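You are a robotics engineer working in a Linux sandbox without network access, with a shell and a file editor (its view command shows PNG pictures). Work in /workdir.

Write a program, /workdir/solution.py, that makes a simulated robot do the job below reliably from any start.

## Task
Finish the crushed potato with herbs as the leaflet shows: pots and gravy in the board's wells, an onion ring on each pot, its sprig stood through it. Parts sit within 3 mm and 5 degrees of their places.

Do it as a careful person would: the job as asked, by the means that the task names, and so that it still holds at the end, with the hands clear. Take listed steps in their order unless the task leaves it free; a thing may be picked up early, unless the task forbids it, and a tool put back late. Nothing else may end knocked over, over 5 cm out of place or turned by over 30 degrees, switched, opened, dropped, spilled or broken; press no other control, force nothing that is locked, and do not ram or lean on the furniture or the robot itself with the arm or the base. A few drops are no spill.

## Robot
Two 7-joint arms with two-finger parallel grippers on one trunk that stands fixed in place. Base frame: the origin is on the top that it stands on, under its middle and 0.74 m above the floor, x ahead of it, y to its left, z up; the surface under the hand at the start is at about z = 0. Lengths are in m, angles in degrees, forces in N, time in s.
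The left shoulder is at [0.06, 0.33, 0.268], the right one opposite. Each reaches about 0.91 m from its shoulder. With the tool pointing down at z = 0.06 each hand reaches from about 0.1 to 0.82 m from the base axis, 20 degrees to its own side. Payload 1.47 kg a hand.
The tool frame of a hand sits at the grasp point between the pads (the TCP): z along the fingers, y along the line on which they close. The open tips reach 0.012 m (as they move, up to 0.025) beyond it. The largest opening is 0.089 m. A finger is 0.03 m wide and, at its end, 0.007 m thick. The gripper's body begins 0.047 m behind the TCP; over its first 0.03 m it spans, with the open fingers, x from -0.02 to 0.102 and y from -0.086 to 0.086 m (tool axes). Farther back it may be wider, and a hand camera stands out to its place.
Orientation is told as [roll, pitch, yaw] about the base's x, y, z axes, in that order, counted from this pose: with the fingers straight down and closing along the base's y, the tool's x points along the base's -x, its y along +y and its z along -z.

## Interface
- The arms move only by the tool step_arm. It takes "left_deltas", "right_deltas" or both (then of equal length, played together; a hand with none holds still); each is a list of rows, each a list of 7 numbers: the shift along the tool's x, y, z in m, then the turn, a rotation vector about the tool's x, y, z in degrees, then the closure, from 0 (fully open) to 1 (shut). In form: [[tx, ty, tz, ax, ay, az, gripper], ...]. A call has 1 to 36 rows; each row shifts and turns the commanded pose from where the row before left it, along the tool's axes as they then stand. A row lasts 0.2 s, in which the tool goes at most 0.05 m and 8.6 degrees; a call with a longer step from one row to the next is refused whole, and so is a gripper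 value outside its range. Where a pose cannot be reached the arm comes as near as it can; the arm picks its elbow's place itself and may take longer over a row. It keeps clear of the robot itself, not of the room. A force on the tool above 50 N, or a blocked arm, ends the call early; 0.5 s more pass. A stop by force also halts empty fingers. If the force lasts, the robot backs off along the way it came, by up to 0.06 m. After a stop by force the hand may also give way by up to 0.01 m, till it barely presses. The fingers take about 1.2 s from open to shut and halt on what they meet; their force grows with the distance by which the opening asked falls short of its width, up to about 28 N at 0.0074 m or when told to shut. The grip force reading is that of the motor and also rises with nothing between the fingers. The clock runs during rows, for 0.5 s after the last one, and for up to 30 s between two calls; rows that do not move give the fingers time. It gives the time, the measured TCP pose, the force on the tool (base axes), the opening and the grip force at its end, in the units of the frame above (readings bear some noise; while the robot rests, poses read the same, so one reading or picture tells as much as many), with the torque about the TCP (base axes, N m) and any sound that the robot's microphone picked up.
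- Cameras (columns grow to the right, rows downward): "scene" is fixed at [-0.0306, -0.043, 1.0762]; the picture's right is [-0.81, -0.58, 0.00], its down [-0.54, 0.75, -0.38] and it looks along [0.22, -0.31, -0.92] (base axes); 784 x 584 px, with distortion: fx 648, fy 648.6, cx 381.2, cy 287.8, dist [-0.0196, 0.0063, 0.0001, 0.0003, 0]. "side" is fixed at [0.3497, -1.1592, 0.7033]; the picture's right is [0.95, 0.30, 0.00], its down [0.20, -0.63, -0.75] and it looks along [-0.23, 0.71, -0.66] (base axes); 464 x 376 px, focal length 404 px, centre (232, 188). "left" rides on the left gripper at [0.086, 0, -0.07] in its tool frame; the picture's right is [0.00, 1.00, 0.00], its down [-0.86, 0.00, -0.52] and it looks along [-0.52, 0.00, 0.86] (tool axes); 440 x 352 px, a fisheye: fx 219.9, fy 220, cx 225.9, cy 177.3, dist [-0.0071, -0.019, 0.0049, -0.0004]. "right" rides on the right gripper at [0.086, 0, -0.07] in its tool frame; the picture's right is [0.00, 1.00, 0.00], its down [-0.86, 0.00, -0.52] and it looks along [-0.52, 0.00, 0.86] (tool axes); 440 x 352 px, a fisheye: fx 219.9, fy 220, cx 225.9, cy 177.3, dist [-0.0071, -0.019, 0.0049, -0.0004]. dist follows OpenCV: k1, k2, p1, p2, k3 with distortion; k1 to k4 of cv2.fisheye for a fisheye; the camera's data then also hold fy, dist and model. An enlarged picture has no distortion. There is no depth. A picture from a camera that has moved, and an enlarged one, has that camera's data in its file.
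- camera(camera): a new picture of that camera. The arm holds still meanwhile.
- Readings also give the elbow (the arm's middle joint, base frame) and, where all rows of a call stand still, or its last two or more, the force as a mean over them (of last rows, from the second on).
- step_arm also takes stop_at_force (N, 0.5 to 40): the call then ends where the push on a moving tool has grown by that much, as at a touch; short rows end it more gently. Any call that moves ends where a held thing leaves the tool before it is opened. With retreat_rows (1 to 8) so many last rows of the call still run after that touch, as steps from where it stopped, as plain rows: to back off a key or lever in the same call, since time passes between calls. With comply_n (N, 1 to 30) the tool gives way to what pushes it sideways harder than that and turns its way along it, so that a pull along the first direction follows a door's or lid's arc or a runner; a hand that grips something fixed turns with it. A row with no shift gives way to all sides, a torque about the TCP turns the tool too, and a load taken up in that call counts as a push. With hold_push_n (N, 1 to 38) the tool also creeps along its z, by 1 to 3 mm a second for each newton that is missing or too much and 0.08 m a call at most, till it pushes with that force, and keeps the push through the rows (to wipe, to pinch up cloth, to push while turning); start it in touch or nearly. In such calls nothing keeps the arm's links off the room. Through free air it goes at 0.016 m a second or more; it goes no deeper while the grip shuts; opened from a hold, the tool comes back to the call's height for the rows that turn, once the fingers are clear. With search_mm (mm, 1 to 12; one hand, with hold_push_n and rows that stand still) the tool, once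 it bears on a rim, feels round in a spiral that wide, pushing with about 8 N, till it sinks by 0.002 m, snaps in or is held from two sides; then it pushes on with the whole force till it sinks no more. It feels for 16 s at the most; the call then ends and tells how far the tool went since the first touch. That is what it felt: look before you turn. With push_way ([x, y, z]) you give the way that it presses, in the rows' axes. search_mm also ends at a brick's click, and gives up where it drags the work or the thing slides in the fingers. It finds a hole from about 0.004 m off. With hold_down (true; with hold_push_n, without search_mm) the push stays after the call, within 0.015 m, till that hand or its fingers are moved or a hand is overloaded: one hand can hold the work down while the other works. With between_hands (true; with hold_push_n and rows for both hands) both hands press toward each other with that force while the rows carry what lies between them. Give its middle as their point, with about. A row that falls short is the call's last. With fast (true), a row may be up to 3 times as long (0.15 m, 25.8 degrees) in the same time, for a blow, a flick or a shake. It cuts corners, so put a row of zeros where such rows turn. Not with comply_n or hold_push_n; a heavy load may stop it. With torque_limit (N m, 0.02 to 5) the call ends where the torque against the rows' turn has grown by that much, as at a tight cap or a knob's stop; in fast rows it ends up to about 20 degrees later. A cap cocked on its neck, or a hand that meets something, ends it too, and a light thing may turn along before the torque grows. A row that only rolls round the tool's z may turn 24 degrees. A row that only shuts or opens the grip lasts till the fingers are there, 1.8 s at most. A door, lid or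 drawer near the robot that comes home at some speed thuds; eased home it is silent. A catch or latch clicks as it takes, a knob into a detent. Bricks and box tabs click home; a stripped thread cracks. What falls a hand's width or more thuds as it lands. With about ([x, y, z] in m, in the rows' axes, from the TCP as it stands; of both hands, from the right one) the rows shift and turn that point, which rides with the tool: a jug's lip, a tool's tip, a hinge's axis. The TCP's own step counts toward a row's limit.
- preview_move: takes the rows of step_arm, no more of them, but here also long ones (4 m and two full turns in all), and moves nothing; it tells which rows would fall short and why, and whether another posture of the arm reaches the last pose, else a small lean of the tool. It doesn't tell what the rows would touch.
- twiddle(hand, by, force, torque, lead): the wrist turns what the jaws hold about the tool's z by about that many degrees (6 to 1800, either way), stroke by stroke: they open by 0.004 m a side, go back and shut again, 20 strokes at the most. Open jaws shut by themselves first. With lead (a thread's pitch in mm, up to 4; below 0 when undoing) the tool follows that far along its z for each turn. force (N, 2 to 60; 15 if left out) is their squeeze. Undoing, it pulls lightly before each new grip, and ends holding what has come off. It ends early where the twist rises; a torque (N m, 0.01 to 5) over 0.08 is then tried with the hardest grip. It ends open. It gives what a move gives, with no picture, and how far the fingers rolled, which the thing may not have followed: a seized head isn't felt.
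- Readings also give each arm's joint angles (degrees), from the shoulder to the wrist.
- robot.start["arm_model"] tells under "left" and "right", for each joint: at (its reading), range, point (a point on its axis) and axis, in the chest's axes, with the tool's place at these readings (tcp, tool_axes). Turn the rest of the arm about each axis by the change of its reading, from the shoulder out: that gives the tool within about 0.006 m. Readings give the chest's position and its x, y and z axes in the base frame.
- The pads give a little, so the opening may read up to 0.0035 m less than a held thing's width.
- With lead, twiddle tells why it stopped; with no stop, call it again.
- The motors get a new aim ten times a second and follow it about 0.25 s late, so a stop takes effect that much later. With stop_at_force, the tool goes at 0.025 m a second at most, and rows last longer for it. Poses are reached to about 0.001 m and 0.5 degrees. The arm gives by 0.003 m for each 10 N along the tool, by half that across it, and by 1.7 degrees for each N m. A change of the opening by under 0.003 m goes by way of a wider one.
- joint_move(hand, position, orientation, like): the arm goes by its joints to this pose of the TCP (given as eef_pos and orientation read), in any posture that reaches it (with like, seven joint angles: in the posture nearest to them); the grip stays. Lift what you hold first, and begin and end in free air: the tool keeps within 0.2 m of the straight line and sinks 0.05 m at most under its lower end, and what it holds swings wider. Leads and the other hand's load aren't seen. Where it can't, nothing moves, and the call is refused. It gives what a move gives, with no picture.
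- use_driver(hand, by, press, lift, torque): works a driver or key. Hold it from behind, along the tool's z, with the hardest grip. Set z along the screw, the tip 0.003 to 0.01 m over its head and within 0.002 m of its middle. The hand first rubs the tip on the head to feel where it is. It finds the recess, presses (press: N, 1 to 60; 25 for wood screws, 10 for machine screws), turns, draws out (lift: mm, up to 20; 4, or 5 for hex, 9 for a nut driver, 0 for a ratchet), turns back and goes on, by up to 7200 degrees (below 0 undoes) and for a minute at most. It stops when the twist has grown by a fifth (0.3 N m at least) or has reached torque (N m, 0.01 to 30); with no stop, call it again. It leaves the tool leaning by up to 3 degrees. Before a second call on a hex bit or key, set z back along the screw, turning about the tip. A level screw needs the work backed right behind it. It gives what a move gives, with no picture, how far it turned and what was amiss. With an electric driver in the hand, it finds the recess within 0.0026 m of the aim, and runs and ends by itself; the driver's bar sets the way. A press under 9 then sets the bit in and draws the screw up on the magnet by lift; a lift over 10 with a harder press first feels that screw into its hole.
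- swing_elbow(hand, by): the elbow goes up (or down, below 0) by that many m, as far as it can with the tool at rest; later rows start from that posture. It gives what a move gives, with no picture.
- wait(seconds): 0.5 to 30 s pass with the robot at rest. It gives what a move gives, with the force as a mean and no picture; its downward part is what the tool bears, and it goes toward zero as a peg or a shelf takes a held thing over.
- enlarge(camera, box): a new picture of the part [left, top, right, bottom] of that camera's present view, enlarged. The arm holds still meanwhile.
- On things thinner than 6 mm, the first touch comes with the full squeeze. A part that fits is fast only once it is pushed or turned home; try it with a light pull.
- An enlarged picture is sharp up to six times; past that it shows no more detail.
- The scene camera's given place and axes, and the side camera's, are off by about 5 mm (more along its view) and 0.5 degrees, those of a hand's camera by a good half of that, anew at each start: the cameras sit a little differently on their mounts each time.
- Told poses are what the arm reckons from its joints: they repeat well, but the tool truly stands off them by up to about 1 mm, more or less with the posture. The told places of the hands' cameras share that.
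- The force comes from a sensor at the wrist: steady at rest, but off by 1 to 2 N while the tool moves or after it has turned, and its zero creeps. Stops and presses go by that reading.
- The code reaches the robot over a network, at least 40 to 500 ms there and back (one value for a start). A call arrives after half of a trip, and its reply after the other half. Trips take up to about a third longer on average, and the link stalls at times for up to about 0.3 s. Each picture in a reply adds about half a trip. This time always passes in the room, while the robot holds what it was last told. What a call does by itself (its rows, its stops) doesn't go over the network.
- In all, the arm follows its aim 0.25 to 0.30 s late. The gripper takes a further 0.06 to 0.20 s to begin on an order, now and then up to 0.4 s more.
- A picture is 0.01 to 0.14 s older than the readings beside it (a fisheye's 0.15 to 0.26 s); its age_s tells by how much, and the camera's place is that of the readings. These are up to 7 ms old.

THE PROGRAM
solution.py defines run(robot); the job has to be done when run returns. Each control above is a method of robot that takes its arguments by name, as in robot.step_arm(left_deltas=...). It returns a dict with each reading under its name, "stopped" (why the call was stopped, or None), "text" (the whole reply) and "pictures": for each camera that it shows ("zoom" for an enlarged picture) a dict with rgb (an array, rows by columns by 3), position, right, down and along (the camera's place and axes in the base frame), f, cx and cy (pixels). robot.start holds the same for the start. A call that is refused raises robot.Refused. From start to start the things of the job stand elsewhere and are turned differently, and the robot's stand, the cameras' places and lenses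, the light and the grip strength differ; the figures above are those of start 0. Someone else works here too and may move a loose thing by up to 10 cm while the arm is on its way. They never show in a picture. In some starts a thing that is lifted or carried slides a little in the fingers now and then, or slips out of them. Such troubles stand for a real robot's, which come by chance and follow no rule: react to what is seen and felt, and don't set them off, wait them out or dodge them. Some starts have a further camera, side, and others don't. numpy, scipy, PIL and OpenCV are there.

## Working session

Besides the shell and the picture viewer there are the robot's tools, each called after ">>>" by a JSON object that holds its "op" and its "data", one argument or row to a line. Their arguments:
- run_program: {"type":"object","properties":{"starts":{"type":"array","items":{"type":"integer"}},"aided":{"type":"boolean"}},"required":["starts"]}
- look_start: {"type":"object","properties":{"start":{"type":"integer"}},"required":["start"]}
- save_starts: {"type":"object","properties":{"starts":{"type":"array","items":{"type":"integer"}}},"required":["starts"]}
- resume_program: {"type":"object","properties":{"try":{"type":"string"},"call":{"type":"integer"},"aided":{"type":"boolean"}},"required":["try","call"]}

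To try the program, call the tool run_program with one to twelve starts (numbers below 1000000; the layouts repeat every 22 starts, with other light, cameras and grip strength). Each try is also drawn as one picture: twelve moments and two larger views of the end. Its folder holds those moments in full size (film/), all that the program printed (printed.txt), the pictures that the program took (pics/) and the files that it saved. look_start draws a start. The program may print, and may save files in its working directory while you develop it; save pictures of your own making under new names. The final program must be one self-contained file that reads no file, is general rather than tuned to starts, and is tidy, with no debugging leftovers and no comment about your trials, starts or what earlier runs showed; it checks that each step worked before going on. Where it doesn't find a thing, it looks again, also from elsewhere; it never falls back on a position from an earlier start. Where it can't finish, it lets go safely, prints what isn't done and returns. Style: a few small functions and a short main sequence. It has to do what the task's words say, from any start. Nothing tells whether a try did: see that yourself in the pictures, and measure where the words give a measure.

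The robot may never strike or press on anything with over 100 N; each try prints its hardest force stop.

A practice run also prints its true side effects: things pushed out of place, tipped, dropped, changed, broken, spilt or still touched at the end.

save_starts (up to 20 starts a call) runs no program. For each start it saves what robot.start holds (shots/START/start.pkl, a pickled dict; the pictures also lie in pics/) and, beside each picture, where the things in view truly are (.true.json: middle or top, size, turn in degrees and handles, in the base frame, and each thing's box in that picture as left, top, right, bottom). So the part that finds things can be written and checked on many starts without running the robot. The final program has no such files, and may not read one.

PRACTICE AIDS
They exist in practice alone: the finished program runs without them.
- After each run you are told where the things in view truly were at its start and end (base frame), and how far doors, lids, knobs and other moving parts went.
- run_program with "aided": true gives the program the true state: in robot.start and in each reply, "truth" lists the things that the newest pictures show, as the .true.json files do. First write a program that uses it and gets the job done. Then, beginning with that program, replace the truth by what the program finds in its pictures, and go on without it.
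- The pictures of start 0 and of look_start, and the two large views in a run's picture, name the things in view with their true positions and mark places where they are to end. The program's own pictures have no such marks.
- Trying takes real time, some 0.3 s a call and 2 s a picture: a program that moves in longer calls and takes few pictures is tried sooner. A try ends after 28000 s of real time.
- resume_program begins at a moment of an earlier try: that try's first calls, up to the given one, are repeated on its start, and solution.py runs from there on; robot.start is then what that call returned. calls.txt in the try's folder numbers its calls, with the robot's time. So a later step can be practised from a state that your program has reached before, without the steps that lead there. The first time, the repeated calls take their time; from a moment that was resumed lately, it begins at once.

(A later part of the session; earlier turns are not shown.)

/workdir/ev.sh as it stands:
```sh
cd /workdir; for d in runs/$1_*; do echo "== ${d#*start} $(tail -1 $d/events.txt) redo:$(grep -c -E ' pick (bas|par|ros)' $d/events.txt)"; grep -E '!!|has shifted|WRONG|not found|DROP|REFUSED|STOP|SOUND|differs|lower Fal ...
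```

>>> {"op": "run_program", "data": {
  "starts": [143,144,145,146,147,148,149,150],
  "aided": true
}}

```text
start 143: the program ran to its end; ended at 1230 s after 636 calls; force stops 0; side effects: none; picture: runs/045_start143/film.png
truly, at the start (base frame, m): tasting board middle [0.282, 0.17, 0.015], turned -90.0 degrees; red potato pot middle [0.295, 0.421, 0.023], turned -40.0 degrees; onion ring middle [0.395, -0.331, 0.006], turned 61.0 degrees; parsley sprig middle [0.407, 0.031, 0.017], turned 151.0 degrees; black potato pot middle [0.165, 0.286, 0.023], turned -1.0 degrees; onion ring middle [0.108, -0.113, 0.006], turned -170.0 degrees; purple basil sprig middle [0.504, -0.132, 0.016], turned 24.0 degrees; blue potato pot middle [0.111, 0.204, 0.023], turned 57.0 degrees; onion ring middle [0.245, -0.185, 0.012], turned 91.0 degrees; rosemary sprig middle [0.36, -0.12, 0.058], turned -98.0 degrees; gravy pourer middle [0.401, 0.3, 0.03], turned 99.0 degrees; leaflet middle [0.591, 0.227, 0.133], turned -80.0 degrees; herb stand middle [0.352, -0.176, 0.014], turned -97.0 degrees
truly, at the end (base frame, m): tasting board middle [0.282, 0.17, 0.015], turned -90.0 degrees; red potato pot middle [0.282, 0.295, 0.041], turned -74.0 degrees; onion ring middle [0.283, 0.294, 0.069], turned 141.0 degrees; parsley sprig middle [0.282, 0.293, 0.079], turned -44.0 degrees; black potato pot middle [0.283, 0.205, 0.041], turned -18.0 degrees; onion ring middle [0.283, 0.206, 0.069], turned -166.0 degrees; purple basil sprig middle [0.281, 0.204, 0.081], turned 136.0 degrees; blue potato pot middle [0.282, 0.115, 0.041], turned 122.0 degrees; onion ring middle [0.282, 0.115, 0.069], turned 120.0 degrees; rosemary sprig middle [0.282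, 0.113, 0.09], turned -70.0 degrees; gravy pourer middle [0.283, 0.029, 0.048], turned -90.0 degrees; sea salt box middle [0.127, -0.635, 0.009], turned -84.0 degrees; gravy stock box middle [0.227, -0.625, 0.009], turned -84.0 degrees; herb rub tin middle [0.327, -0.63, 0.009], turned -90.0 degrees

start 144: the program ran to its end; ended at 907 s after 467 calls; force stops 0; side effects: none; picture: runs/045_start144/film.png
truly, at the start (base frame, m): tasting board middle [0.288, -0.039, 0.015], turned -108.0 degrees; red potato pot middle [0.356, 0.216, 0.023], turned 7.0 degrees; onion ring middle [0.167, -0.476, 0.011], turned -20.0 degrees; parsley sprig middle [-0.019, -0.443, 0.017], turned -175.0 degrees; black potato pot middle [0.098, 0.005, 0.023], turned 70.0 degrees; onion ring middle [0.451, -0.55, 0.006], turned -103.0 degrees; purple basil sprig middle [0.31, -0.594, 0.016], turned -24.0 degrees; blue potato pot middle [0.09, -0.172, 0.023], turned 43.0 degrees; onion ring middle [0.039, -0.576, 0.006], turned -89.0 degrees; rosemary sprig middle [0.345, -0.372, 0.058], turned -101.0 degrees; gravy pourer middle [0.226, 0.226, 0.03], turned 20.0 degrees; leaflet middle [0.55, -0.263, 0.133], turned -87.0 degrees; garnish slate middle [0.207, -0.538, 0.003], turned -90.0 degrees; sea salt box middle [0.077, -0.985, 0.009], turned -84.0 degrees; gravy stock box middle [0.177, -0.975, 0.009], turned -84.0 degrees; herb rub tin middle [0.277, -0.98, 0.009], turned -90.0 degrees
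truly, at the end (base frame, m): tasting board middle [0.288, -0.039, 0.015], turned -108.0 degrees; red potato pot middle [0.327, 0.081, 0.041], turned -1.0 degrees; onion ring middle [0.298, -0.004, 0.069], turned 65.0 degrees; parsley sprig middle [0.327, 0.079, 0.079], turned -93.0 degrees; black potato pot middle [0.298, -0.005, 0.041], turned 99.0 degrees; onion ring middle [0.327, 0.081, 0.069], turned -51.0 degrees; purple basil sprig middle [0.3, -0.005, 0.081], turned 178.0 degrees; blue potato pot middle [0.271, -0.091, 0.041], turned 1.0 degrees; onion ring middle [0.272, -0.091, 0.069], turned 33.0 degrees; rosemary sprig middle [0.273, -0.092, 0.09], turned -56.0 degrees; gravy pourer middle [0.245, -0.171, 0.048], turned -108.0 degrees; steel cross middle [0.224, 0.725, 0.009], turned -82.0 degrees; skewer middle [0.354, 0.763, 0.081], turned -90.0 degrees; skewer middle [0.354, 0.723, 0.081], turned -90.0 degrees; skewer middle [0.354, 0.683, 0.081], turned -90.0 degrees; sea salt box middle [0.077, -0.985, 0.009], turned -84.0 degrees

start 145: the program ran to its end; ended at 983 s after 502 calls; force stops 0; side effects: none; picture: runs/045_start145/film.png
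truly, at the start (base frame, m): tasting board middle [0.309, 0.063, 0.015], turned -98.0 degrees; red potato pot middle [0.276, 0.461, 0.023], turned 1.0 degrees; onion ring middle [0.259, -0.413, 0.006], turned -103.0 degrees; parsley sprig middle [0.501, -0.157, 0.017], turned 92.0 degrees; black potato pot middle [0.163, 0.16, 0.023], turned 174.0 degrees; onion ring middle [0.07, -0.077, 0.006], turned 113.0 degrees; purple basil sprig middle [0.416, -0.379, 0.016], turned 126.0 degrees; blue potato pot middle [0.401, 0.493, 0.023], turned 19.0 degrees; onion ring middle [0.172, -0.324, 0.006], turned 108.0 degrees; rosemary sprig middle [0.35, -0.184, 0.058], turned -88.0 degrees; gravy pourer middle [0.363, 0.381, 0.03], turned -147.0 degrees; leaflet middle [0.579, 0.11, 0.133], turned -93.0 degrees; herb stand middle [0.352, -0.241, 0.014], turned -88.0 degrees; garnish slate middle [0.252, -0.247, 0.003], turned -90.0 degrees
truly, at the end (base frame, m): tasting board middle [0.309, 0.063, 0.015], turned -98.0 degrees; red potato pot middle [0.327, 0.187, 0.041], turned -52.0 degrees; onion ring middle [0.314, 0.099, 0.069], turned -38.0 degrees; parsley sprig middle [0.329, 0.186, 0.079], turned -68.0 degrees; black potato pot middle [0.314, 0.098, 0.041], turned 148.0 degrees; onion ring middle [0.328, 0.186, 0.069], turned 160.0 degrees; purple basil sprig middle [0.316, 0.098, 0.081], turned 172.0 degrees; blue potato pot middle [0.302, 0.01, 0.041], turned -66.0 degrees; onion ring middle [0.303, 0.011, 0.069], turned 158.0 degrees; rosemary sprig middle [0.3, 0.009, 0.09], turned -78.0 degrees; gravy pourer middle [0.29, -0.076, 0.048], turned -98.0 degrees; sea salt box middle [0.127, -0.735, 0.009], turned -84.0 degrees; gravy stock box middle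 [0.227, -0.725, 0.009], turned -84.0 degrees; herb rub tin middle [0.327, -0.73, 0.009], turned -90.0 degrees; post sleeve middle [0.402, 0.848, 0.101], turned -90.0 degrees

start 146: the program ran to its end; ended at 1351 s after 594 calls; force stops 0; side effects: none; picture: runs/045_start146/film.png
truly, at the start (base frame, m): tasting board middle [0.272, -0.229, 0.015], turned -92.0 degrees; red potato pot middle [0.421, -0.166, 0.023], turned -145.0 degrees; onion ring middle [0.407, -0.343, 0.006], turned -169.0 degrees; parsley sprig middle [0.099, -0.5, 0.017], turned 71.0 degrees; black potato pot middle [0.448, 0.052, 0.023], turned -3.0 degrees; onion ring middle [0.156, -0.21, 0.006], turned -11.0 degrees; purple basil sprig middle [0.123, -0.595, 0.016], turned -25.0 degrees; blue potato pot middle [0.137, -0.057, 0.023], turned -158.0 degrees; onion ring middle [0.252, -0.508, 0.012], turned -120.0 degrees; rosemary sprig middle [0.435, -0.49, 0.058], turned -90.0 degrees; gravy pourer middle [0.231, 0.062, 0.03], turned 100.0 degrees; leaflet middle [0.602, -0.25, 0.133], turned -97.0 degrees; garnish slate middle [0.252, -0.547, 0.003], turned -90.0 degrees
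truly, at the end (base frame, m): tasting board middle [0.272, -0.229, 0.015], turned -92.0 degrees; red potato pot middle [0.276, -0.104, 0.041], turned -126.0 degrees; onion ring middle [0.276, -0.105, 0.069], turned -146.0 degrees; parsley sprig middle [0.277, -0.105, 0.079], turned -48.0 degrees; black potato pot middle [0.273, -0.193, 0.041], turned -57.0 degrees; onion ring middle [0.272, -0.192, 0.069], turned -117.0 degrees; purple basil sprig middle [0.275, -0.194, 0.081], turned 176.0 degrees; blue potato pot middle [0.271, -0.283, 0.041], turned 143.0 degrees; onion ring middle [0.271, -0.283, 0.069], turned -57.0 degrees; rosemary sprig middle [0.27, -0.285, 0.09], turned -44.0 degrees; gravy pourer middle [0.268, -0.368, 0.048], turned -91.0 degrees; skewer middle [0.404, 0.713, 0.081], turned -90.0 degrees; sea salt box middle [0.127, -1.035, 0.009], turned -84.0 degrees; skewer middle [0.404, 0.673, 0.081], turned -90.0 degrees; garnish slate middle [0.252, -0.547, 0.003], turned -90.0 degrees; skewer middle [0.404, 0.633, 0.081], turned -90.0 degrees

start 147: the program ran to its end; ended at 875 s after 453 calls; force stops 0; side effects: none; picture: runs/045_start147/film.png
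truly, at the start (base frame, m): tasting board middle [0.281, 0.01, 0.015], turned -91.0 degrees; red potato pot middle [0.46, 0.441, 0.023], turned 19.0 degrees; onion ring middle [0.438, -0.279, 0.006], turned 63.0 degrees; parsley sprig middle [0.146, -0.147, 0.017], turned -100.0 degrees; black potato pot middle [0.534, 0.265, 0.023], turned 108.0 degrees; onion ring middle [0.062, -0.166, 0.006], turned -42.0 degrees; purple basil sprig middle [0.288, -0.374, 0.022], turned -35.0 degrees; blue potato pot middle [0.223, 0.277, 0.023], turned 148.0 degrees; onion ring middle [0.389, -0.176, 0.006], turned -10.0 degrees; rosemary sprig middle [0.358, -0.243, 0.058], turned -90.0 degrees; gravy pourer middle [0.42, 0.201, 0.03], turned 68.0 degrees; herb stand middle [0.357, -0.3, 0.014], turned -90.0 degrees; garnish slate middle [0.252, -0.297, 0.003], turned -90.0 degrees; leaflet middle [0.598, -0.009, 0.133], turned -99.0 degrees
truly, at the end (base frame, m): tasting board middle [0.281, 0.01, 0.015], turned -91.0 degrees; red potato pot middle [0.283, 0.135, 0.041], turned -19.0 degrees; onion ring middle [0.283, 0.046, 0.069], turned 136.0 degrees; parsley sprig middle [0.283, 0.133, 0.079], turned -104.0 degrees; black potato pot middle [0.283, 0.046, 0.041], turned -28.0 degrees; onion ring middle [0.28, -0.044, 0.069], turned 36.0 degrees; purple basil sprig middle [0.283, 0.044, 0.081], turned -73.0 degrees; blue potato pot middle [0.28, -0.043, 0.041], turned -158.0 degrees; onion ring middle [0.283, 0.134, 0.069], turned 11.0 degrees; rosemary sprig middle [0.282, -0.045, 0.09], turned -63.0 degrees; gravy pourer middle [0.28, -0.129, 0.048], turned -90.0 degrees; sea salt box middle [0.127, -0.785, 0.009], turned -84.0 degrees; gravy stock box middle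 [0.227, -0.775, 0.009], turned -84.0 degrees; post sleeve middle [0.402, 0.798, 0.101], turned -90.0 degrees; herb rub tin middle [0.327, -0.78, 0.009], turned -90.0 degrees; skewer middle [0.404, 0.843, 0.081], turned -90.0 degrees

start 148: the program ran to its end; ended at 1161 s after 551 calls; force stops 0; side effects: none; picture: runs/045_start148/film.png
truly, at the start (base frame, m): tasting board middle [0.309, -0.139, 0.015], turned -93.0 degrees; red potato pot middle [0.317, 0.16, 0.023], turned -97.0 degrees; onion ring middle [0.187, -0.43, 0.012], turned 21.0 degrees; parsley sprig middle [0.153, -0.607, 0.017], turned 95.0 degrees; black potato pot middle [0.406, 0.1, 0.023], turned -133.0 degrees; onion ring middle [0.421, -0.228, 0.006], turned 81.0 degrees; purple basil sprig middle [0.536, -0.474, 0.016], turned -9.0 degrees; blue potato pot middle [0.109, -0.003, 0.023], turned -106.0 degrees; onion ring middle [0.157, -0.491, 0.011], turned -113.0 degrees; rosemary sprig middle [0.33, -0.389, 0.058], turned -77.0 degrees; gravy pourer middle [0.462, 0.261, 0.03], turned 29.0 degrees; leaflet middle [0.599, -0.088, 0.133], turned -82.0 degrees; sea salt box middle [0.127, -0.935, 0.009], turned -84.0 degrees; gravy stock box middle [0.227, -0.925, 0.009], turned -84.0 degrees
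truly, at the end (base frame, m): tasting board middle [0.309, -0.139, 0.015], turned -93.0 degrees; red potato pot middle [0.316, -0.014, 0.041], turned -112.0 degrees; onion ring middle [0.313, -0.103, 0.069], turned 86.0 degrees; parsley sprig middle [0.317, -0.015, 0.079], turned -35.0 degrees; black potato pot middle [0.312, -0.104, 0.041], turned -150.0 degrees; onion ring middle [0.315, -0.014, 0.069], turned 124.0 degrees; purple basil sprig middle [0.31, -0.105, 0.081], turned -75.0 degrees; blue potato pot middle [0.306, -0.193, 0.041], turned -71.0 degrees; onion ring middle [0.307, -0.193, 0.069], turned -95.0 degrees; rosemary sprig middle [0.306, -0.195, 0.09], turned -114.0 degrees; gravy pourer middle [0.302, -0.278, 0.048], turned -93.0 degrees; sea salt box middle [0.127, -0.935, 0.009], turned -84.0 degrees; steel cross middle [0.274, 0.775, 0.009], turned -82.0 degrees; gravy stock box middle [0.227, -0.925, 0.009], turned -84.0 degrees; skewer middle [0.404, 0.773, 0.081], turned -90.0 degrees; skewer middle [0.404, 0.733, 0.081], turned -90.0 degrees

start 149: the program ran to its end; ended at 1108 s after 480 calls; force stops 0; side effects: none; picture: runs/045_start149/film.png
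truly, at the start (base frame, m): tasting board middle [0.215, 0.038, 0.015], turned -88.0 degrees; red potato pot middle [0.42, 0.361, 0.023], turned 16.0 degrees; onion ring middle [0.408, -0.336, 0.006], turned 130.0 degrees; parsley sprig middle [0.274, -0.479, 0.017], turned 13.0 degrees; black potato pot middle [0.359, 0.018, 0.023], turned 68.0 degrees; onion ring middle [0.207, -0.458, 0.006], turned -76.0 degrees; purple basil sprig middle [0.208, -0.216, 0.022], turned -140.0 degrees; blue potato pot middle [0.362, 0.208, 0.023], turned -152.0 degrees; onion ring middle [0.069, -0.195, 0.006], turned -12.0 degrees; rosemary sprig middle [0.307, -0.215, 0.058], turned -94.0 degrees; gravy pourer middle [0.17, 0.311, 0.03], turned 113.0 degrees; leaflet middle [0.533, -0.027, 0.133], turned -94.0 degrees; herb stand middle [0.302, -0.272, 0.014], turned -94.0 degrees; garnish slate middle [0.204, -0.281, 0.003], turned -86.0 degrees
truly, at the end (base frame, m): tasting board middle [0.215, 0.038, 0.015], turned -88.0 degrees; red potato pot middle [0.215, 0.294, 0.023], turned -173.0 degrees; onion ring middle [0.408, -0.336, 0.006], turned 130.0 degrees; parsley sprig middle [0.274, -0.479, 0.017], turned 13.0 degrees; black potato pot middle [0.214, 0.073, 0.041], turned 54.0 degrees; onion ring middle [0.207, -0.458, 0.006], turned -76.0 degrees; purple basil sprig middle [0.208, -0.216, 0.022], turned -140.0 degrees; blue potato pot middle [0.365, 0.318, 0.023], turned 159.0 degrees; onion ring middle [0.069, -0.195, 0.006], turned -12.0 degrees; rosemary sprig middle [0.307, -0.215, 0.058], turned -94.0 degrees; gravy pourer middle [0.168, 0.312, 0.03], turned 113.0 degrees; sea salt box middle [0.077, -0.785, 0.009], turned -84.0 degrees; gravy stock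 box middle [0.177, -0.775, 0.009], turned -84.0 degrees; post sleeve middle [0.352, 0.798, 0.101], turned -90.0 degrees; herb rub tin middle [0.277, -0.78, 0.009], turned -90.0 degrees; skewer stand middle [0.352, 0.88, 0.032], turned -90.0 degrees

start 150: the program ran to its end; ended at 926 s after 501 calls; force stops 0; side effects: none; picture: runs/045_start150/film.png
truly, at the start (base frame, m): tasting board middle [0.207, 0.059, 0.015], turned 94.0 degrees; red potato pot middle [0.496, 0.378, 0.023], turned -157.0 degrees; onion ring middle [0.287, -0.201, 0.011], turned -74.0 degrees; parsley sprig middle [0.245, -0.435, 0.017], turned 95.0 degrees; black potato pot middle [0.371, 0.246, 0.023], turned -91.0 degrees; onion ring middle [0.363, -0.101, 0.006], turned 17.0 degrees; purple basil sprig middle [0.517, -0.375, 0.016], turned 64.0 degrees; blue potato pot middle [0.385, 0.118, 0.023], turned 112.0 degrees; onion ring middle [0.058, -0.149, 0.006], turned -44.0 degrees; rosemary sprig middle [0.358, -0.193, 0.058], turned -90.0 degrees; gravy pourer middle [0.314, 0.384, 0.03], turned 27.0 degrees; leaflet middle [0.584, 0.089, 0.133], turned -87.0 degrees; herb stand middle [0.357, -0.25, 0.014], turned -90.0 degrees; garnish slate middle [0.244, -0.241, 0.003], turned -91.0 degrees
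truly, at the end (base frame, m): tasting board middle [0.207, 0.059, 0.015], turned 94.0 degrees; red potato pot middle [0.217, -0.065, 0.041], turned 71.0 degrees; onion ring middle [0.217, -0.066, 0.069], turned 23.0 degrees; parsley sprig middle [0.218, -0.067, 0.079], turned -129.0 degrees; black potato pot middle [0.21, 0.024, 0.041], turned -130.0 degrees; onion ring middle [0.211, 0.022, 0.069], turned -3.0 degrees; purple basil sprig middle [0.21, 0.026, 0.081], turned -86.0 degrees; blue potato pot middle [0.203, 0.114, 0.041], turned 134.0 degrees; onion ring middle [0.202, 0.113, 0.069], turned -128.0 degrees; rosemary sprig middle [0.201, 0.112, 0.09], turned -87.0 degrees; gravy pourer middle [0.196, 0.199, 0.048], turned 95.0 degrees; sea salt box middle [0.127, -0.735, 0.009], turned -84.0 degrees; gravy stock box middle [0.227, -0.725, 0.009], turned -84.0 degrees; herb rub tin middle [0.327, -0.73, 0.009], turned -90.0 degrees; post sleeve middle [0.402, 0.848, 0.101], turned -90.0 degrees
```

```bash
cd /workdir && python judge.py 045 && bash ev.sh 045 110; grep -h -E 'inspect .* (basil|parsley|rosemary) seat' runs/045_*/events.txt | sed -E 's/.*well ([0-9.]+).*/\1/' | sort -n | tr '\n' ' '
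```

```text
045_start143 ok ring 1.4 sprig 2.0/2 | ring 1.0 sprig 2.2/3 | ring 0.0 sprig 2.1/2 | yaw 0
045_start144 ok ring 0.0 sprig 2.0/2 | ring 1.0 sprig 2.0/2 | ring 1.0 sprig 2.3/1 | yaw 0
045_start145 ok ring 1.4 sprig 2.2/3 | ring 1.0 sprig 2.0/2 | ring 1.4 sprig 2.3/2 | yaw 0
045_start146 ok ring 1.0 sprig 1.4/2 | ring 1.4 sprig 2.2/4 | ring 0.0 sprig 2.3/2 | yaw 1
045_start147 ok ring 1.0 sprig 2.0/2 | ring 0.0 sprig 2.0/2 | ring 1.0 sprig 2.9/2 | yaw 1
045_start148 ok ring 1.0 sprig 1.4/2 | ring 1.4 sprig 2.2/3 | ring 1.0 sprig 2.1/2 | yaw 0
045_start149 FAIL ['red potato pot', 'ring', 'parsley sprig', 'ring', 'purple basil sprig', 'blue potato pot', 'ring', 'rosemary sprig', 'gravy pourer', 'yaw'] ring 514.2 sprig 777.7/90 | ring 311.2 sprig 295.0/90 | ring 595.6 sprig 537.1/1 | yaw -159
045_start150 ok ring 1.0 sprig 2.2/2 | ring 2.2 sprig 2.0/3 | ring 1.4 sprig 2.9/2 | yaw 1
== 143  1230 All parts sit in their places. redo:8
  230 REFUSED joint_move it found no way there; nothing moved {hand: left position: array[0.166 0.286 0.114] o
  230 REFUSED joint_move it found no way there; nothing moved {hand: left position: array[0.241 0.277 0.178] o
  232 REFUSED joint_move it found no way there; nothing moved {hand: left position: array[0.241 0.277 0.178] o
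  232  !! pick it found no way there; nothing moved
== 144   906 All parts sit in their places. redo:4
   40 find_all [] WRONG [parsley off 27 tilt 90 z 17] cpu 13
  710 REFUSED joint_move it found no way there; nothing moved {hand: right position: array[ 0.436 -0.556 0.206
== 145   982 All parts sit in their places. redo:4
  345  !! pick the fingers did not get the first ring
  763 lower False -4.0 cpu 0
== 146  1350 All parts sit in their places. redo:4
  191  !! pick the black pot has been moved
  676 REFUSED joint_move it found no way there; nothing moved {hand: right position: array[ 0.492 -0.44  0.162
 1130 Setback: the basil has shifted
== 147   875 All parts sit in their places. redo:3
  224  !! pick the fingers did not get the blue pot
== 148  1160 All parts sit in their places. redo:5
  811  !! pick the rosemary has been moved
== 149  1108 Not done: red pot blue pot gravy first ring second ring third ring basil parsley rosemary redo:0
   44 find_all [] WRONG [parsley off 21 tilt 90 z 17] cpu 14
  230  STOP 230.0 stopped left hand: the held thing left the tool; the commanded pose is now the measured one
  230  !! put stopped left hand: the held thing left the tool; the commanded pose is now the measured one
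  320 find_all [] WRONG [blue pot off 219 tilt 180 z 23] cpu 25
  386  STOP 386.4 stopped in row 4 right hand: the held thing left the tool; the commanded pose is now the mea
  386  !! pick the red pot has slipped
  430 find_all [blue pot] WRONG [parsley off 22 tilt 90 z 17] cpu 11
  479 find_all [] WRONG [blue pot off 220 tilt 180 z 23 parsley off 22 tilt 90 z 17] cpu 21
  541  !! lower the left arm fell short
  541  !! put the left arm fell short
  582 find_all [blue pot] WRONG [red pot off 131 tilt 180 z 23 parsley off 20 tilt 90 z 17] cpu 11
  634 find_all [] WRONG [red pot off 131 tilt 180 z 23 blue pot off 289 tilt 180 z 23] cpu 19
  659  !! inspect the red pot is not where it was
  712 find_all [blue pot] WRONG [red pot off 132 tilt 180 z 23 parsley off 20 tilt 90 z 17] cpu 11
  760 find_all [] WRONG [red pot off 131 tilt 180 z 23 parsley off 21 tilt 90 z 17] cpu 21
  787  !! inspect the red pot is not where it was
  840 find_all [blue pot] WRONG [red pot off 131 tilt 180 z 23 parsley off 21 tilt 90 z 17] cpu 12
  893 find_all [] WRONG [red pot off 131 tilt 180 z 23 parsley off 22 tilt 90 z 17] cpu 30
  930  !! inspect the red pot is not where it was
  989 find_all [blue pot] WRONG [red pot off 132 tilt 180 z 23 parsley off 21 tilt 90 z 17] cpu 15
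 1047 find_all [] WRONG [red pot off 132 tilt 180 z 23 blue pot off 287 tilt 180 z 23 parsley off 21 tilt 90 z
 1084  !! inspect the red pot is not where it was
== 150   926 All parts sit in their places. redo:4
0.9 0.9 1.1 1.2 1.3 1.4 1.6 1.6 1.6 1.6 1.6 1.6 1.7 1.7 1.7 1.7 1.8 1.9 1.9 1.9 1.9 1.9 2.0 2.0 2.0 2.0 2.1 2.1 2.2 2.2 2.2 2.2 2.2 2.2 2.3 2.3 2.3 2.3 2.4 2.5 2.5 2.5 2.7 2.7 2.7 3.1 3.2 3.2 3.3 3.4 3.6 4.9 4.9 
```

```bash
cd /workdir && ls && wc -l src/*.py && cat src/g_plan.py src/j_job.py
```

```text
a0.txt
a1.txt
common.py
dev.py
dev_aided.py
devtruth.py
drops.py
dry.py
e1.py
ed.py
ends.py
ev.sh
events.txt
exp.py
exp2.py
exp3.py
exp4.py
exp5.py
final_v1.py
judge.py
kin0.py
lean.py
lib0.py
mk.sh
mkseed.py
mounts.pkl
o.png
o1.txt
o2.txt
offline.py
p.prof
p1.txt
p2.txt
pics
plantest.py
r0.pkl
r1.pkl
r2.pkl
r3.pkl
reachtest.py
runs
s0.txt
s1.txt
seed.py
sep.pkl
shape.py
shots
solution.py
spy.py
src
src_v1
start0
sv.py
sv.sh
sv.txt
t.py
t1.py
t2.py
t3.py
t4.py
t5.py
t6.py
t7.py
t8.py
t9.py
v
v0.png
v1.png
vis.py
watch.pkl
  113 src/a_geom.py
   84 src/b_kin.py
  108 src/c_things.py
   46 src/d_view.py
  103 src/e_fit.py
   88 src/f_arm.py
  296 src/g_plan.py
  170 src/h_look.py
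  232 src/i_survey.py
  201 src/j_job.py
 1441 total
# ---------------------------------------------------------------- planning

HOVER, SLACK, AWKWARD = .07, .016, 5.5
FINGER_BALLS, UPPER_BALLS, FORE_BALLS = 18, 6, 9
FRINGE = [0, 0, 0, .003]  # closes the gaps between a hand's balls to sight


class Cell:
    """The two arms, the pose of every thing as last seen, and the parts seen to sit right."""

    def __init__(self, robot):
        self.arms, self.poses, self.done = [Arm(robot, "left"), Arm(robot, "right")], {}, set()
        self.random = np.random.default_rng(0)

    def other(self, arm):
        return self.arms[arm is self.arms[0]]

    def place(self, name):
        return self.poses[BASE[name]] @ shift(SEAT[name])

    def is_placed(self, name):
        """Whether the part was last known to stand at its place, however exactly."""
        return name in self.done or ({name, BASE[name]} <= set(self.poses) and lean(self.poses[name]) < 35
                                     and norm((self.poses[name] - self.place(name))[:3, 3]) < .012)

    def bodies(self, *but):
        return np.vstack([TRUNK, KEEP_OUT] + [apply(T, KINDS[n].body) for n, T in self.poses.items() if n not in but])

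    def obstacles(self, arm, *but, parked=False):
        """The things, the other arm with the berth it needs, and whatever may stand beside the job."""
        other = np.r_[self.other(arm).shape(PARKED if parked else None)[1], TRUNK[TRUNK[:, 1] * arm.side < -.1]]
        ys = [T[1, 3] for T in self.poses.values()] or [-1, 1]
        beyond = np.r_[min(ys) - np.arange(.36, 1, .12), max(ys) + np.arange(.36, 1, .12)]
        return np.r_[self.bodies(*but), other[other[:, 2] > .04] + [0, 0, 0, .035],
                     balls(lattice(np.arange(0, .7, .12), beyond, [.1]), .14)]


def clearance(shape, obstacles):
    """Room between an arm's balls and the obstacles, the table, the wall and its own upper arm."""
    hand, upper, fore = np.split(shape, [-UPPER_BALLS - FORE_BALLS, -FORE_BALLS])
    moving = np.r_[hand, fore]
    return min(gap(moving, obstacles), gap(hand, upper),
               (moving[:, 2] - moving[:, 3]).min(), FARTHEST - (moving[:, 0] + moving[:, 3]).max())


def crowding(arm, joints, opening, obstacles, room):
    """What it costs to come this near to the obstacles; the fingertips may come nearer than the rest."""
    fingers, rest = np.split(arm.shape(joints, opening)[1], [FINGER_BALLS])
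    near, far = gap(fingers, obstacles), clearance(rest, obstacles)
    if near < room - .004 or far < room or (fingers[:, 2] < fingers[:, 3]).any():
        return np.inf
    return 200 * max(0, .005 - near) + 2500 * max(0, .03 - far) ** 2


def reach(arm, tool, opening, obstacles, room=.005):
    """The cost and joint angles of the easiest posture that is clear at this tool pose."""
    q = postures(arm.side, tool)
    for joints in q[np.argsort(strain(q))[:2]]:
        cost = strain(joints) + crowding(arm, joints, opening, obstacles, room)
        if cost < np.inf:
            return cost + 2 * sum(abs(joints - failed).max() < 25 for failed in arm.shunned), joints
    return np.inf, None


def reach_down(arm, tool, opening, obstacles):
    """The cost of coming straight down to this tool pose, and the posture from which to begin."""
    cost, low = reach(arm, tool, opening, obstacles)
    q = postures(arm.side, shift(HOVER * Z) @ tool) if cost < np.inf else []
    if not len(q):
        return np.inf, None
    extra = (norm(q - low) / 70) ** 2 + strain(q) / 4 + ((180 - lean(tool)) / 50) ** 2
    high = q[extra.argmin()]
    return cost + extra.min() + crowding(arm, high, opening, obstacles, .005) / 2, high


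def waypoints(arm, a, b):
    """Postures round the way from a to b: the tool higher or aside, the arm drawn up, or the joints out of step."""
    first, last = arm.shape(a)[0], arm.shape(b)[0]
    for share, lift in lattice([0, .3, .7, 1], [0, .04, .11, .22]):
        tool = shift(share * (last - first)[:3, 3] + lift * Z) @ first @ twist(share * spin(between(first, last)))
        out = (tool[:3, 3] - shoulder(arm.side)) * [1, 1, 0]
        for aside in (0 * X, .2 * unit(out) - .6 * out, .1 * X, -.1 * X, .1 * Y, -.1 * Y):
            options = postures(arm.side, shift(aside) @ tool)
            if len(options):
                yield options[(norm(options - a - share * (b - a)) + 30 * strain(options)).argmin()]
    for share, back, bend in lattice([0, .5, 1], [-15, -45], [130, 100]):
        for end in (a, b):
            yield np.r_[a[0] + share * (b - a)[0], back, 0, bend, end[4:]]
    for shares in np.random.default_rng(0).random((80, 8)):
        joints = a + shares[:7] * (b - a)
        joints[1] += shares[7] * (-50 - joints[1])
        yield joints


def route(arm, goal, obstacles, level, berth=.02):
    """Postures that lead clear of everything to the goal; with level, without tipping the load further."""
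    nodes = np.array([arm.joints, goal, PARKED, *waypoints(arm, arm.joints, goal)])
    tools, shapes = zip(*map(arm.shape, nodes))
    room = np.array([clearance(shape, obstacles) - .003 for shape in shapes[:2]])

    def clear(q):
        tool, shape = arm.shape(q)
        return (clearance(shape, obstacles) > min(berth, *(room + abs(q - nodes[:2]).max(1) / 2500))
                and tool[2, :3] @ tools[0][2, :3] >= np.cos(np.radians(level)))

    usable, heights = np.array([clear(q) for q in nodes]), np.array(tools)[:, 2, 3]
    costs = (25 + cdist(nodes, nodes) + 400 * np.maximum.outer(heights, heights)) * np.outer(usable, usable)
    for _ in range(600):
        toward_goal = shortest_path(costs, indices=1, return_predecessors=True)[1]
        path = [0]
        while toward_goal[path[-1]] >= 0:
            i, j = path[-1], toward_goal[path[-1]]
            if not all(map(clear, np.linspace(nodes[i], nodes[j], int(norm(nodes[i] - nodes[j]) / 3) + 2))):
                costs[i, j] = costs[j, i] = 0
                costs[[k for k in (i, j) if k > 1]] *= 1.1
                break
            path.append(j)
        if path[-1] == 1:
            return nodes[path[1:]]
    if berth > .01:
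        return route(arm, goal, obstacles, level, berth / 2)
    raise Setback(f"no clear way for the {arm.hand} arm")


def legs(arm, a, b):
    """Stops between two postures, so close that the tool goes nearly straight and a vessel travels gently."""
    track = np.array([forward(arm.side, q)[0][:3] for q in np.linspace(a, b, 9)])
    bulge = abs(track - np.linspace(track[0], track[-1], 9))[..., 3]
    gentle = not arm.errand or ((track[:, 2, :3] @ track[0, 2, :3]).min() > np.cos(np.radians(20))
                                and norm((track[-1] - track[0])[:, 3]) < KINDS[arm.errand.name].stride)
    if gentle and (bulge < [.08, .08, .025]).all() and abs(a - b)[:6].max() < 80:
        return [b]
    return legs(arm, a, (a + b) / 2) + legs(arm, (a + b) / 2, b)


def travel(cell, arm, goal, *but, level=180):
    if abs(goal - arm.joints).max() < 3:
        return
    arm.shunned.append(goal)
    for stop in route(arm, goal, cell.obstacles(arm, *but), level):
        for joints in legs(arm, arm.joints, stop):
            stopped = arm.swing(joints)
            if stopped or abs(arm.shape()[1] - arm.shape(joints)[1]).max() > .08:
                raise Setback(stopped or f"the {arm.hand} arm took another posture")
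    arm.shunned.pop()


def park(cell, arm):
    if norm(arm.tool[:3, 3] - arm.shape(PARKED)[0][:3, 3]) > .02:
        travel(cell, arm, PARKED)


def grasps(kind, pose):
    """Tool poses in the part's frame that hold it as it lies, each with a penalty."""
    options = lattice(np.arange(0, 360, 15), np.arange(-40, 41, 10), [0, 1] if kind is RING else [0])
    if lean(pose) > 35:
        rolls = np.arange(0, 360, 30) if stands(pose) else bearing(pose[2]) + np.array([0, 180, -15, 15, 165, 195])
        options = lattice(rolls, np.arange(-150, 151, 7.5), [0, 1])
    for roll, tilt, scant in options:
        grasp = shift(kind.hold * Z) @ attitude(roll, tilt)
        up = (pose @ grasp)[2]
        pitch = np.degrees(np.arctan2(up[0], -up[2]))
        inward, below = .015 * max(0, 1 - abs(pitch) / 40), kind.below
        if scant:
            inward, below = (inward + .008, below) if kind is RING else (inward, below / 2)
        if abs(pitch) < (35 if scant and kind is RING else 62):
            low_side = -1 if pitch > 0 else 1
            corner = np.array([.015 * low_side, 0, fingertip(kind.width)])
            contact = corner + apply(turn(1, -pitch), [-low_side * inward, 0, -below])
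            yield 1.5 * scant + 6 * abs(up[1]) + (kind is RING) * (pitch / 22) ** 2, grasp @ shift(-contact)


@dataclass
class Move:
    """How to bring a part to a pose: the arm, its grasp, and the postures above both ends."""
    name: str
    cost: float = np.inf
    arm: Arm = None
    grasp: np.ndarray = None
    width: float = 0
    opening: float = OPEN
    pick: np.ndarray = None
    place: np.ndarray = None
    goal: np.ndarray = None
    final: bool = True


COST = attrgetter("cost")


def surroundings(cell, arm, name, pose):
    """The obstacles to handling a part at this pose; the fingers may come close to what bears it."""
    obstacles, body = cell.obstacles(arm, name, parked=True), apply(pose, KINDS[name].body)
    obstacles[obstacles[:, 2:].sum(1) < (body[:, 2] - body[:, 3]).min() + .003, 2] -= .004
    return obstacles


def pickups(cell, name, pose, limit=np.inf, slack=SLACK):
    """The ways to take the part up from this pose, cheapest first; in a tight spot, with the fingers barely open."""
    kind, moves = KINDS[name], []
    options = [(penalty, grasp, kind.width) for penalty, grasp in grasps(kind, pose)]
    for hold in (.01, .03) if kind in SPRIGS and lean(pose) > 35 else ():
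        stem = replace(kind, width=.0035, hold=hold, below=.005)
        options += [(penalty + 6, grasp, stem.width) for penalty, grasp in grasps(stem, pose) if penalty < 1.5]
    for arm in cell.arms:
        obstacles = surroundings(cell, arm, name, pose)
        for penalty, grasp, width in options:
            if penalty < limit:
                cost, joints = reach_down(arm, pose @ grasp, width + slack, obstacles)
                moves.append(Move(name, cost + penalty, arm, grasp, width, width + slack, joints))
    moves = sorted((move for move in moves if move.cost < np.inf), key=COST)
    return moves if moves or slack < SLACK else pickups(cell, name, pose, limit, SLACK / 3)


def plan(cell, name, moves, goal):
    """The cheapest of these pickups together with a way to put the part down at the goal."""
    kind, best, known = KINDS[name], Move(name), {}
    free = not kind.keyed and (stands(goal) or stands(cell.poses[name]))
    obstacles = {arm: surroundings(cell, arm, name, goal) for arm in cell.arms}
    for move in moves:
        if move.cost >= best.cost:
            break
        key = move.arm, move.width, *move.grasp[2 if free else slice(3), :3].round(3).ravel()
        if key not in known:
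            known[key] = min((reach_down(move.arm, goal @ yaw @ move.grasp, move.width + SLACK, obstacles[move.arm])
                              for yaw in turn(2, np.arange(0, 360 if free else 1, 15))), key=itemgetter(0))
        if move.cost + known[key][0] < best.cost:
            best = replace(move, cost=move.cost + known[key][0], place=known[key][1], goal=goal)
    return best


def free_spots(cell, name):
    """A few spots on the top, well apart, that have room round them and are near the part."""
    bodies, here = cell.bodies(name), cell.poses[name][:3, 3]
    spots = lattice(np.arange(.14, .5, .03), cell.poses["leaflet"][1, 3] + np.arange(-.36, .4, .03), [0])
    spots = spots[apply(np.linalg.inv(cell.poses["leaflet"]), spots)[:, 1] < 0]
    room = (cdist(spots + .03 * Z, bodies[:, :3]) - bodies[:, 3]).min(1)
    for _ in range(5):
        best = np.argmax(np.minimum(room, .1) - .08 * norm(spots - here) - (room < .05))
        if room[best] >= .05:
            yield shift(spots[best])
        room[norm(spots - spots[best]) < .15] = -1


def stopover(cell, name, moves):
    """A move to a free spot from which the part's place is easy to reach, at the cost of both."""
    kind, bodies, best = KINDS[name], cell.bodies(name), Move(name)
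    rests, upright = turn(2, [bearing(cell.place(name)[:, 0])]), stands(cell.poses[name])
    if kind in SPRIGS:  # it is laid flat; taken upright, it leaves the fingers jutting out beneath
        rests = (shift((.027 if upright else kind.width / 2) * Z) @ turn(2, np.arange(0, 360, 60)) @ turn(1, 90)
                 @ turn(2, 180 - bearing(cell.poses[name][2])) @ shift(-kind.hold * Z))
        moves = [move for move in moves if not upright or lean(move.grasp) < 145]
    for spot in free_spots(cell, name):
        for rest in spot @ rests:
            move = plan(cell, name, moves[:40], rest) if gap(apply(rest, kind.body), bodies) > .02 else Move(name)
            if move.cost + 2 < best.cost:
                move.cost += 1 + min(50, plan(cell, name, pickups(cell, name, rest, limit=1), cell.place(name)).cost)
                best = min(best, move, key=COST)
    return replace(best, final=False)


def choose_move(cell, name, direct=False):
    moves = pickups(cell, name, cell.poses[name])
    move = plan(cell, name, moves, cell.place(name))
    if move.cost > AWKWARD and not direct:
        move = min(move, stopover(cell, name, moves), key=COST)
    return move


def viewpoint(cell, arm, points, dislike, but):
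    """A clear posture from which the camera sees the points; dislike rates the direction to the camera."""
    aims = [(0, -.12, .19), (0, -.12, .27), (-.7, -.15, .23), (.7, -.15, .23), (0, -.5, .23),
            (-.7, -.15, .34), (.7, -.15, .34), (0, -.5, .34)]
    options = []
    for heading, tilt in lattice(np.arange(0, 360, 20), [-40, -20, 0, 20, 45]):
        for right, down, distance in aims:
            lens = attitude(heading, tilt) @ MOUNT
            sight = lens[:3, :3] @ unit(np.array([right, down, 1]))
            tool = shift(points.mean(0) - distance * sight - lens[:3, 3]) @ attitude(heading, tilt)
            options.append((dislike(-sight) + 12 * distance + .5 * cell.random.random(), tool))
    obstacles, screen = cell.obstacles(arm), np.r_[cell.bodies(*but), cell.other(arm).shape()[1] + FRINGE]
    least, best = np.inf, None
    for penalty, tool in sorted(options, key=itemgetter(0)):
        if penalty > least:
            break
        cost, joints = reach(arm, tool, arm.opening, obstacles, room=.025)
        if cost < np.inf:
            cost += penalty + abs(joints - arm.joints)[:6].max() / 100
            cost += 10 * hidden((tool @ MOUNT)[:3, 3], points, screen).mean()
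            if cost < least:
                least, best = cost, joints
    if best is None:
        raise Setback("no place to look from")
    return best


# ---------------------------------------------------------------- handling

def check_hold(arm):
    if not arm.holds(arm.errand.width):
        raise Setback(f"the {arm.errand.name} has slipped")


def release(arm):
    arm.grip(min(OPEN, arm.opening + SLACK) if arm.closure == 1 else arm.opening)
    arm.errand = arm.load = None
    arm.rise(HOVER)


def pick(cell, move):
    arm, name, kind = move.arm, move.name, KINDS[move.name]
    if not arm:
        raise Setback(f"the {name} is out of reach")
    park(cell, cell.other(arm))
    arm.grip(move.opening)
    travel(cell, arm, move.pick)
    if not cell.is_placed(name):
        recheck(cell, arm, name)
    arm.shunned += [move.pick, move.place]
    tool = cell.poses[name] @ move.grasp
    arm.go(shift(.85 * HOVER * Z) @ tool)
    touched = arm.glide(tool, touch=3.5)
    if norm((arm.tool - tool)[:3, 3]) < .004:
        if touched:
            arm.rise(.002)
        arm.grip(0)
    if not arm.holds(move.width):
        release(arm)
        raise Setback(f"the fingers did not get the {name}")
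    arm.errand, arm.load = move, apply(np.linalg.inv(move.grasp), kind.body)
    arm.rise(HOVER)
    check_hold(arm)


def carry(cell, move):
    arm, name = move.arm, move.name
    park(cell, cell.other(arm))
    travel(cell, arm, move.place, name, level=180 if KINDS[name] in SPRIGS else 12 + lean(cell.poses[name]))
    check_hold(arm)
    cell.poses[name] = arm.tool @ np.linalg.inv(move.grasp)


def lower(cell, arm, name, goal):
    """Let the held part down to the goal till it touches; tell whether it did so at the right height.

    What catches on the rim of its well is tried a little to each side.
    """
    kind, pose = KINDS[name], cell.poses[name]
    if not kind.keyed:
        goal = shift(goal[:3, 3] - pose[:3, 3]) @ pointed(pose, goal[:3, 2])
    tool = goal @ between(pose, arm.tool)
    high, low, rim, home = (.055, .042, .024, .005) if kind in SPRIGS else (.03, .02, .014, .008)
    for height in high, low:
        arm.go(shift(height * Z) @ tool)
    for nudge in [0 * X, *circle(.0011, 0, 4 * (kind in (POT, POURER)))]:
        touched = any(arm.glide(shift(nudge + height * Z) @ tool, touch=3.5) for height in (rim, -.006))
        if not home < (arm.tool - tool)[2, 3] < rim:
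            break
    cell.poses[name] = arm.tool @ between(tool, goal)
    return touched and (arm.tool - tool)[2, 3] < home


def lean_on_rim(cell, arm, name):
    """Rest a stem against the mouth of its hole and press it down, so that it cannot topple when let go.

    The stem draws the pot back in its well and pushes it to the middle again, which makes the touch sure.
    """
    pose, hole, way = cell.poses[name], cell.place(name)[:3, 3], unit(arm.tool[:3, 1] * [1, 1, 0])
    middle = np.clip(cell.place(BASE[name])[:3, 3], hole - .001, hole + .001)
    foot = np.r_[middle[:2], pose[2, 3]] + (PLAY - BORE * SLOPE) * way
    tool = pointed(shift(foot - pose[:3, 3]) @ pose, unit(Z + SLOPE * way)) @ between(pose, arm.tool)
    for along, up in (-.0031, .0015), (-.0009, .0012), (.0001, -.0012):
        arm.glide(shift(along * way + up * Z) @ tool)


def put(cell, move):
    arm, name = move.arm, move.name
    carry(cell, move)
    if not move.final:
        lower(cell, arm, name, move.goal)
        return release(arm)
    for attempt, looseness in enumerate((1, 1.5, 3)):
        if sight_in_hand(cell, arm, name, attempt or KINDS[name] in SPRIGS, looseness) or looseness == 3:
            hover = arm.tool
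            if lower(cell, arm, name, cell.place(name)):
                if KINDS[name] in SPRIGS:
                    lean_on_rim(cell, arm, name)
                return release(arm)
            grasp = between(arm.tool, cell.poses[name])
            arm.glide(hover)
            check_hold(arm)
            cell.poses[name] = arm.tool @ grasp
    raise Setback(f"the {name} does not go down into its place")


def carry_aside(cell, move):
    """Take a held part over a free spot; a sprig may hang in any way, so it goes with the fingers down."""
    if KINDS[move.name] in SPRIGS:
        move = replace(move, grasp=shift(.08 * Z) @ attitude(0, 0))
    options = [plan(cell, move.name, [move], spot @ yaw)
               for spot in free_spots(cell, move.name) for yaw in turn(2, [0, 120, 240])]
    move = min([Move(move.name), *options], key=COST)
    if move.arm:
        carry(cell, move)


def free_hands(cell):
    """Set down what a hand still holds."""
    for arm in cell.arms:
        if arm.errand and arm.opening > .0007:
            with suppress(Setback):
                carry_aside(cell, arm.errand)
            arm.glide(shift(-arm.tool[2, 3] * Z) @ arm.tool, touch=3.5)
            arm.rise(.002)
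        if arm.errand:
            release(arm)


# ---------------------------------------------------------------- the job

def nearest_arm(cell, name):
    return cell.arms[int(cell.poses[name][1, 3] < 0)]


def next_move(cell):
    """Among the parts of the first unfinished step, the first that is easy to place, or else the least awkward."""
    todo, moves = [name for name in PARTS if name not in cell.done], []
    for name in todo:
        if STEP[name] == STEP[todo[0]] and all(move.cost > AWKWARD for move in moves):
            moves.append(choose_move(cell, name, direct=True))
    return min(moves, key=COST)


def uncover(cell, name):
    """Lay aside what sits on a part that has to be moved, or in its place."""
    for other in reversed(PARTS):
        apart = min(norm((cell.poses[other] - T)[:2, 3]) for T in (cell.poses[name], cell.place(name)))
        if other != name and STEP[other] >= STEP[name] and apart < .015:
            move = stopover(cell, other, pickups(cell, other, cell.poses[other]))
            cell.done.discard(other)
            pick(cell, move)
            put(cell, move)


def bring(cell, name, arm):
    """Move a part until it is seen to sit right."""
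    for share in (.9, .9, .95, .95, 1, 1, 1):
        inspect(cell, arm, name)
        if seated(cell, name, share):
            cell.done.add(name)
            for arm in cell.arms:
                arm.shunned.clear()
            return
        uncover(cell, name)
        move = choose_move(cell, name)
        pick(cell, move)
        put(cell, move)
        arm = move.arm
    raise Setback(f"the {name} does not come to sit right")


def plate(cell):
    """Bring all parts in the leaflet's order, then see that each still sits right."""
    while len(cell.done) < len(PARTS):
        move = next_move(cell)
        bring(cell, move.name, move.arm or nearest_arm(cell, move.name))
    for name in sorted(PARTS, key=lambda name: nearest_arm(cell, name).side):
        cell.done.remove(name)
        inspect(cell, nearest_arm(cell, name), name)
        if not seated(cell, name, 1.05):
            raise Setback(f"the {name} has shifted")
        cell.done.add(name)


def withdraw(cell):
    """End with both hands empty and clear."""
    free_hands(cell)
    for arm in cell.arms * 2:
        with suppress(Setback):
            park(cell, arm)


def run(robot):
    cell = Cell(robot)
    for arm in cell.arms:
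        arm.rise(max(0, .35 - arm.tool[2, 3]))
    for _ in range(16):
        try:
            free_hands(cell)
            survey(cell)
            plate(cell)
            break
        except (Setback, robot.Refused) as why:
            print("Setback:", why)
    withdraw(cell)
    undone = [name for name in PARTS if name not in cell.done]
    print("Not done: " + ", ".join(undone) if undone else "All parts sit in their places.")
```

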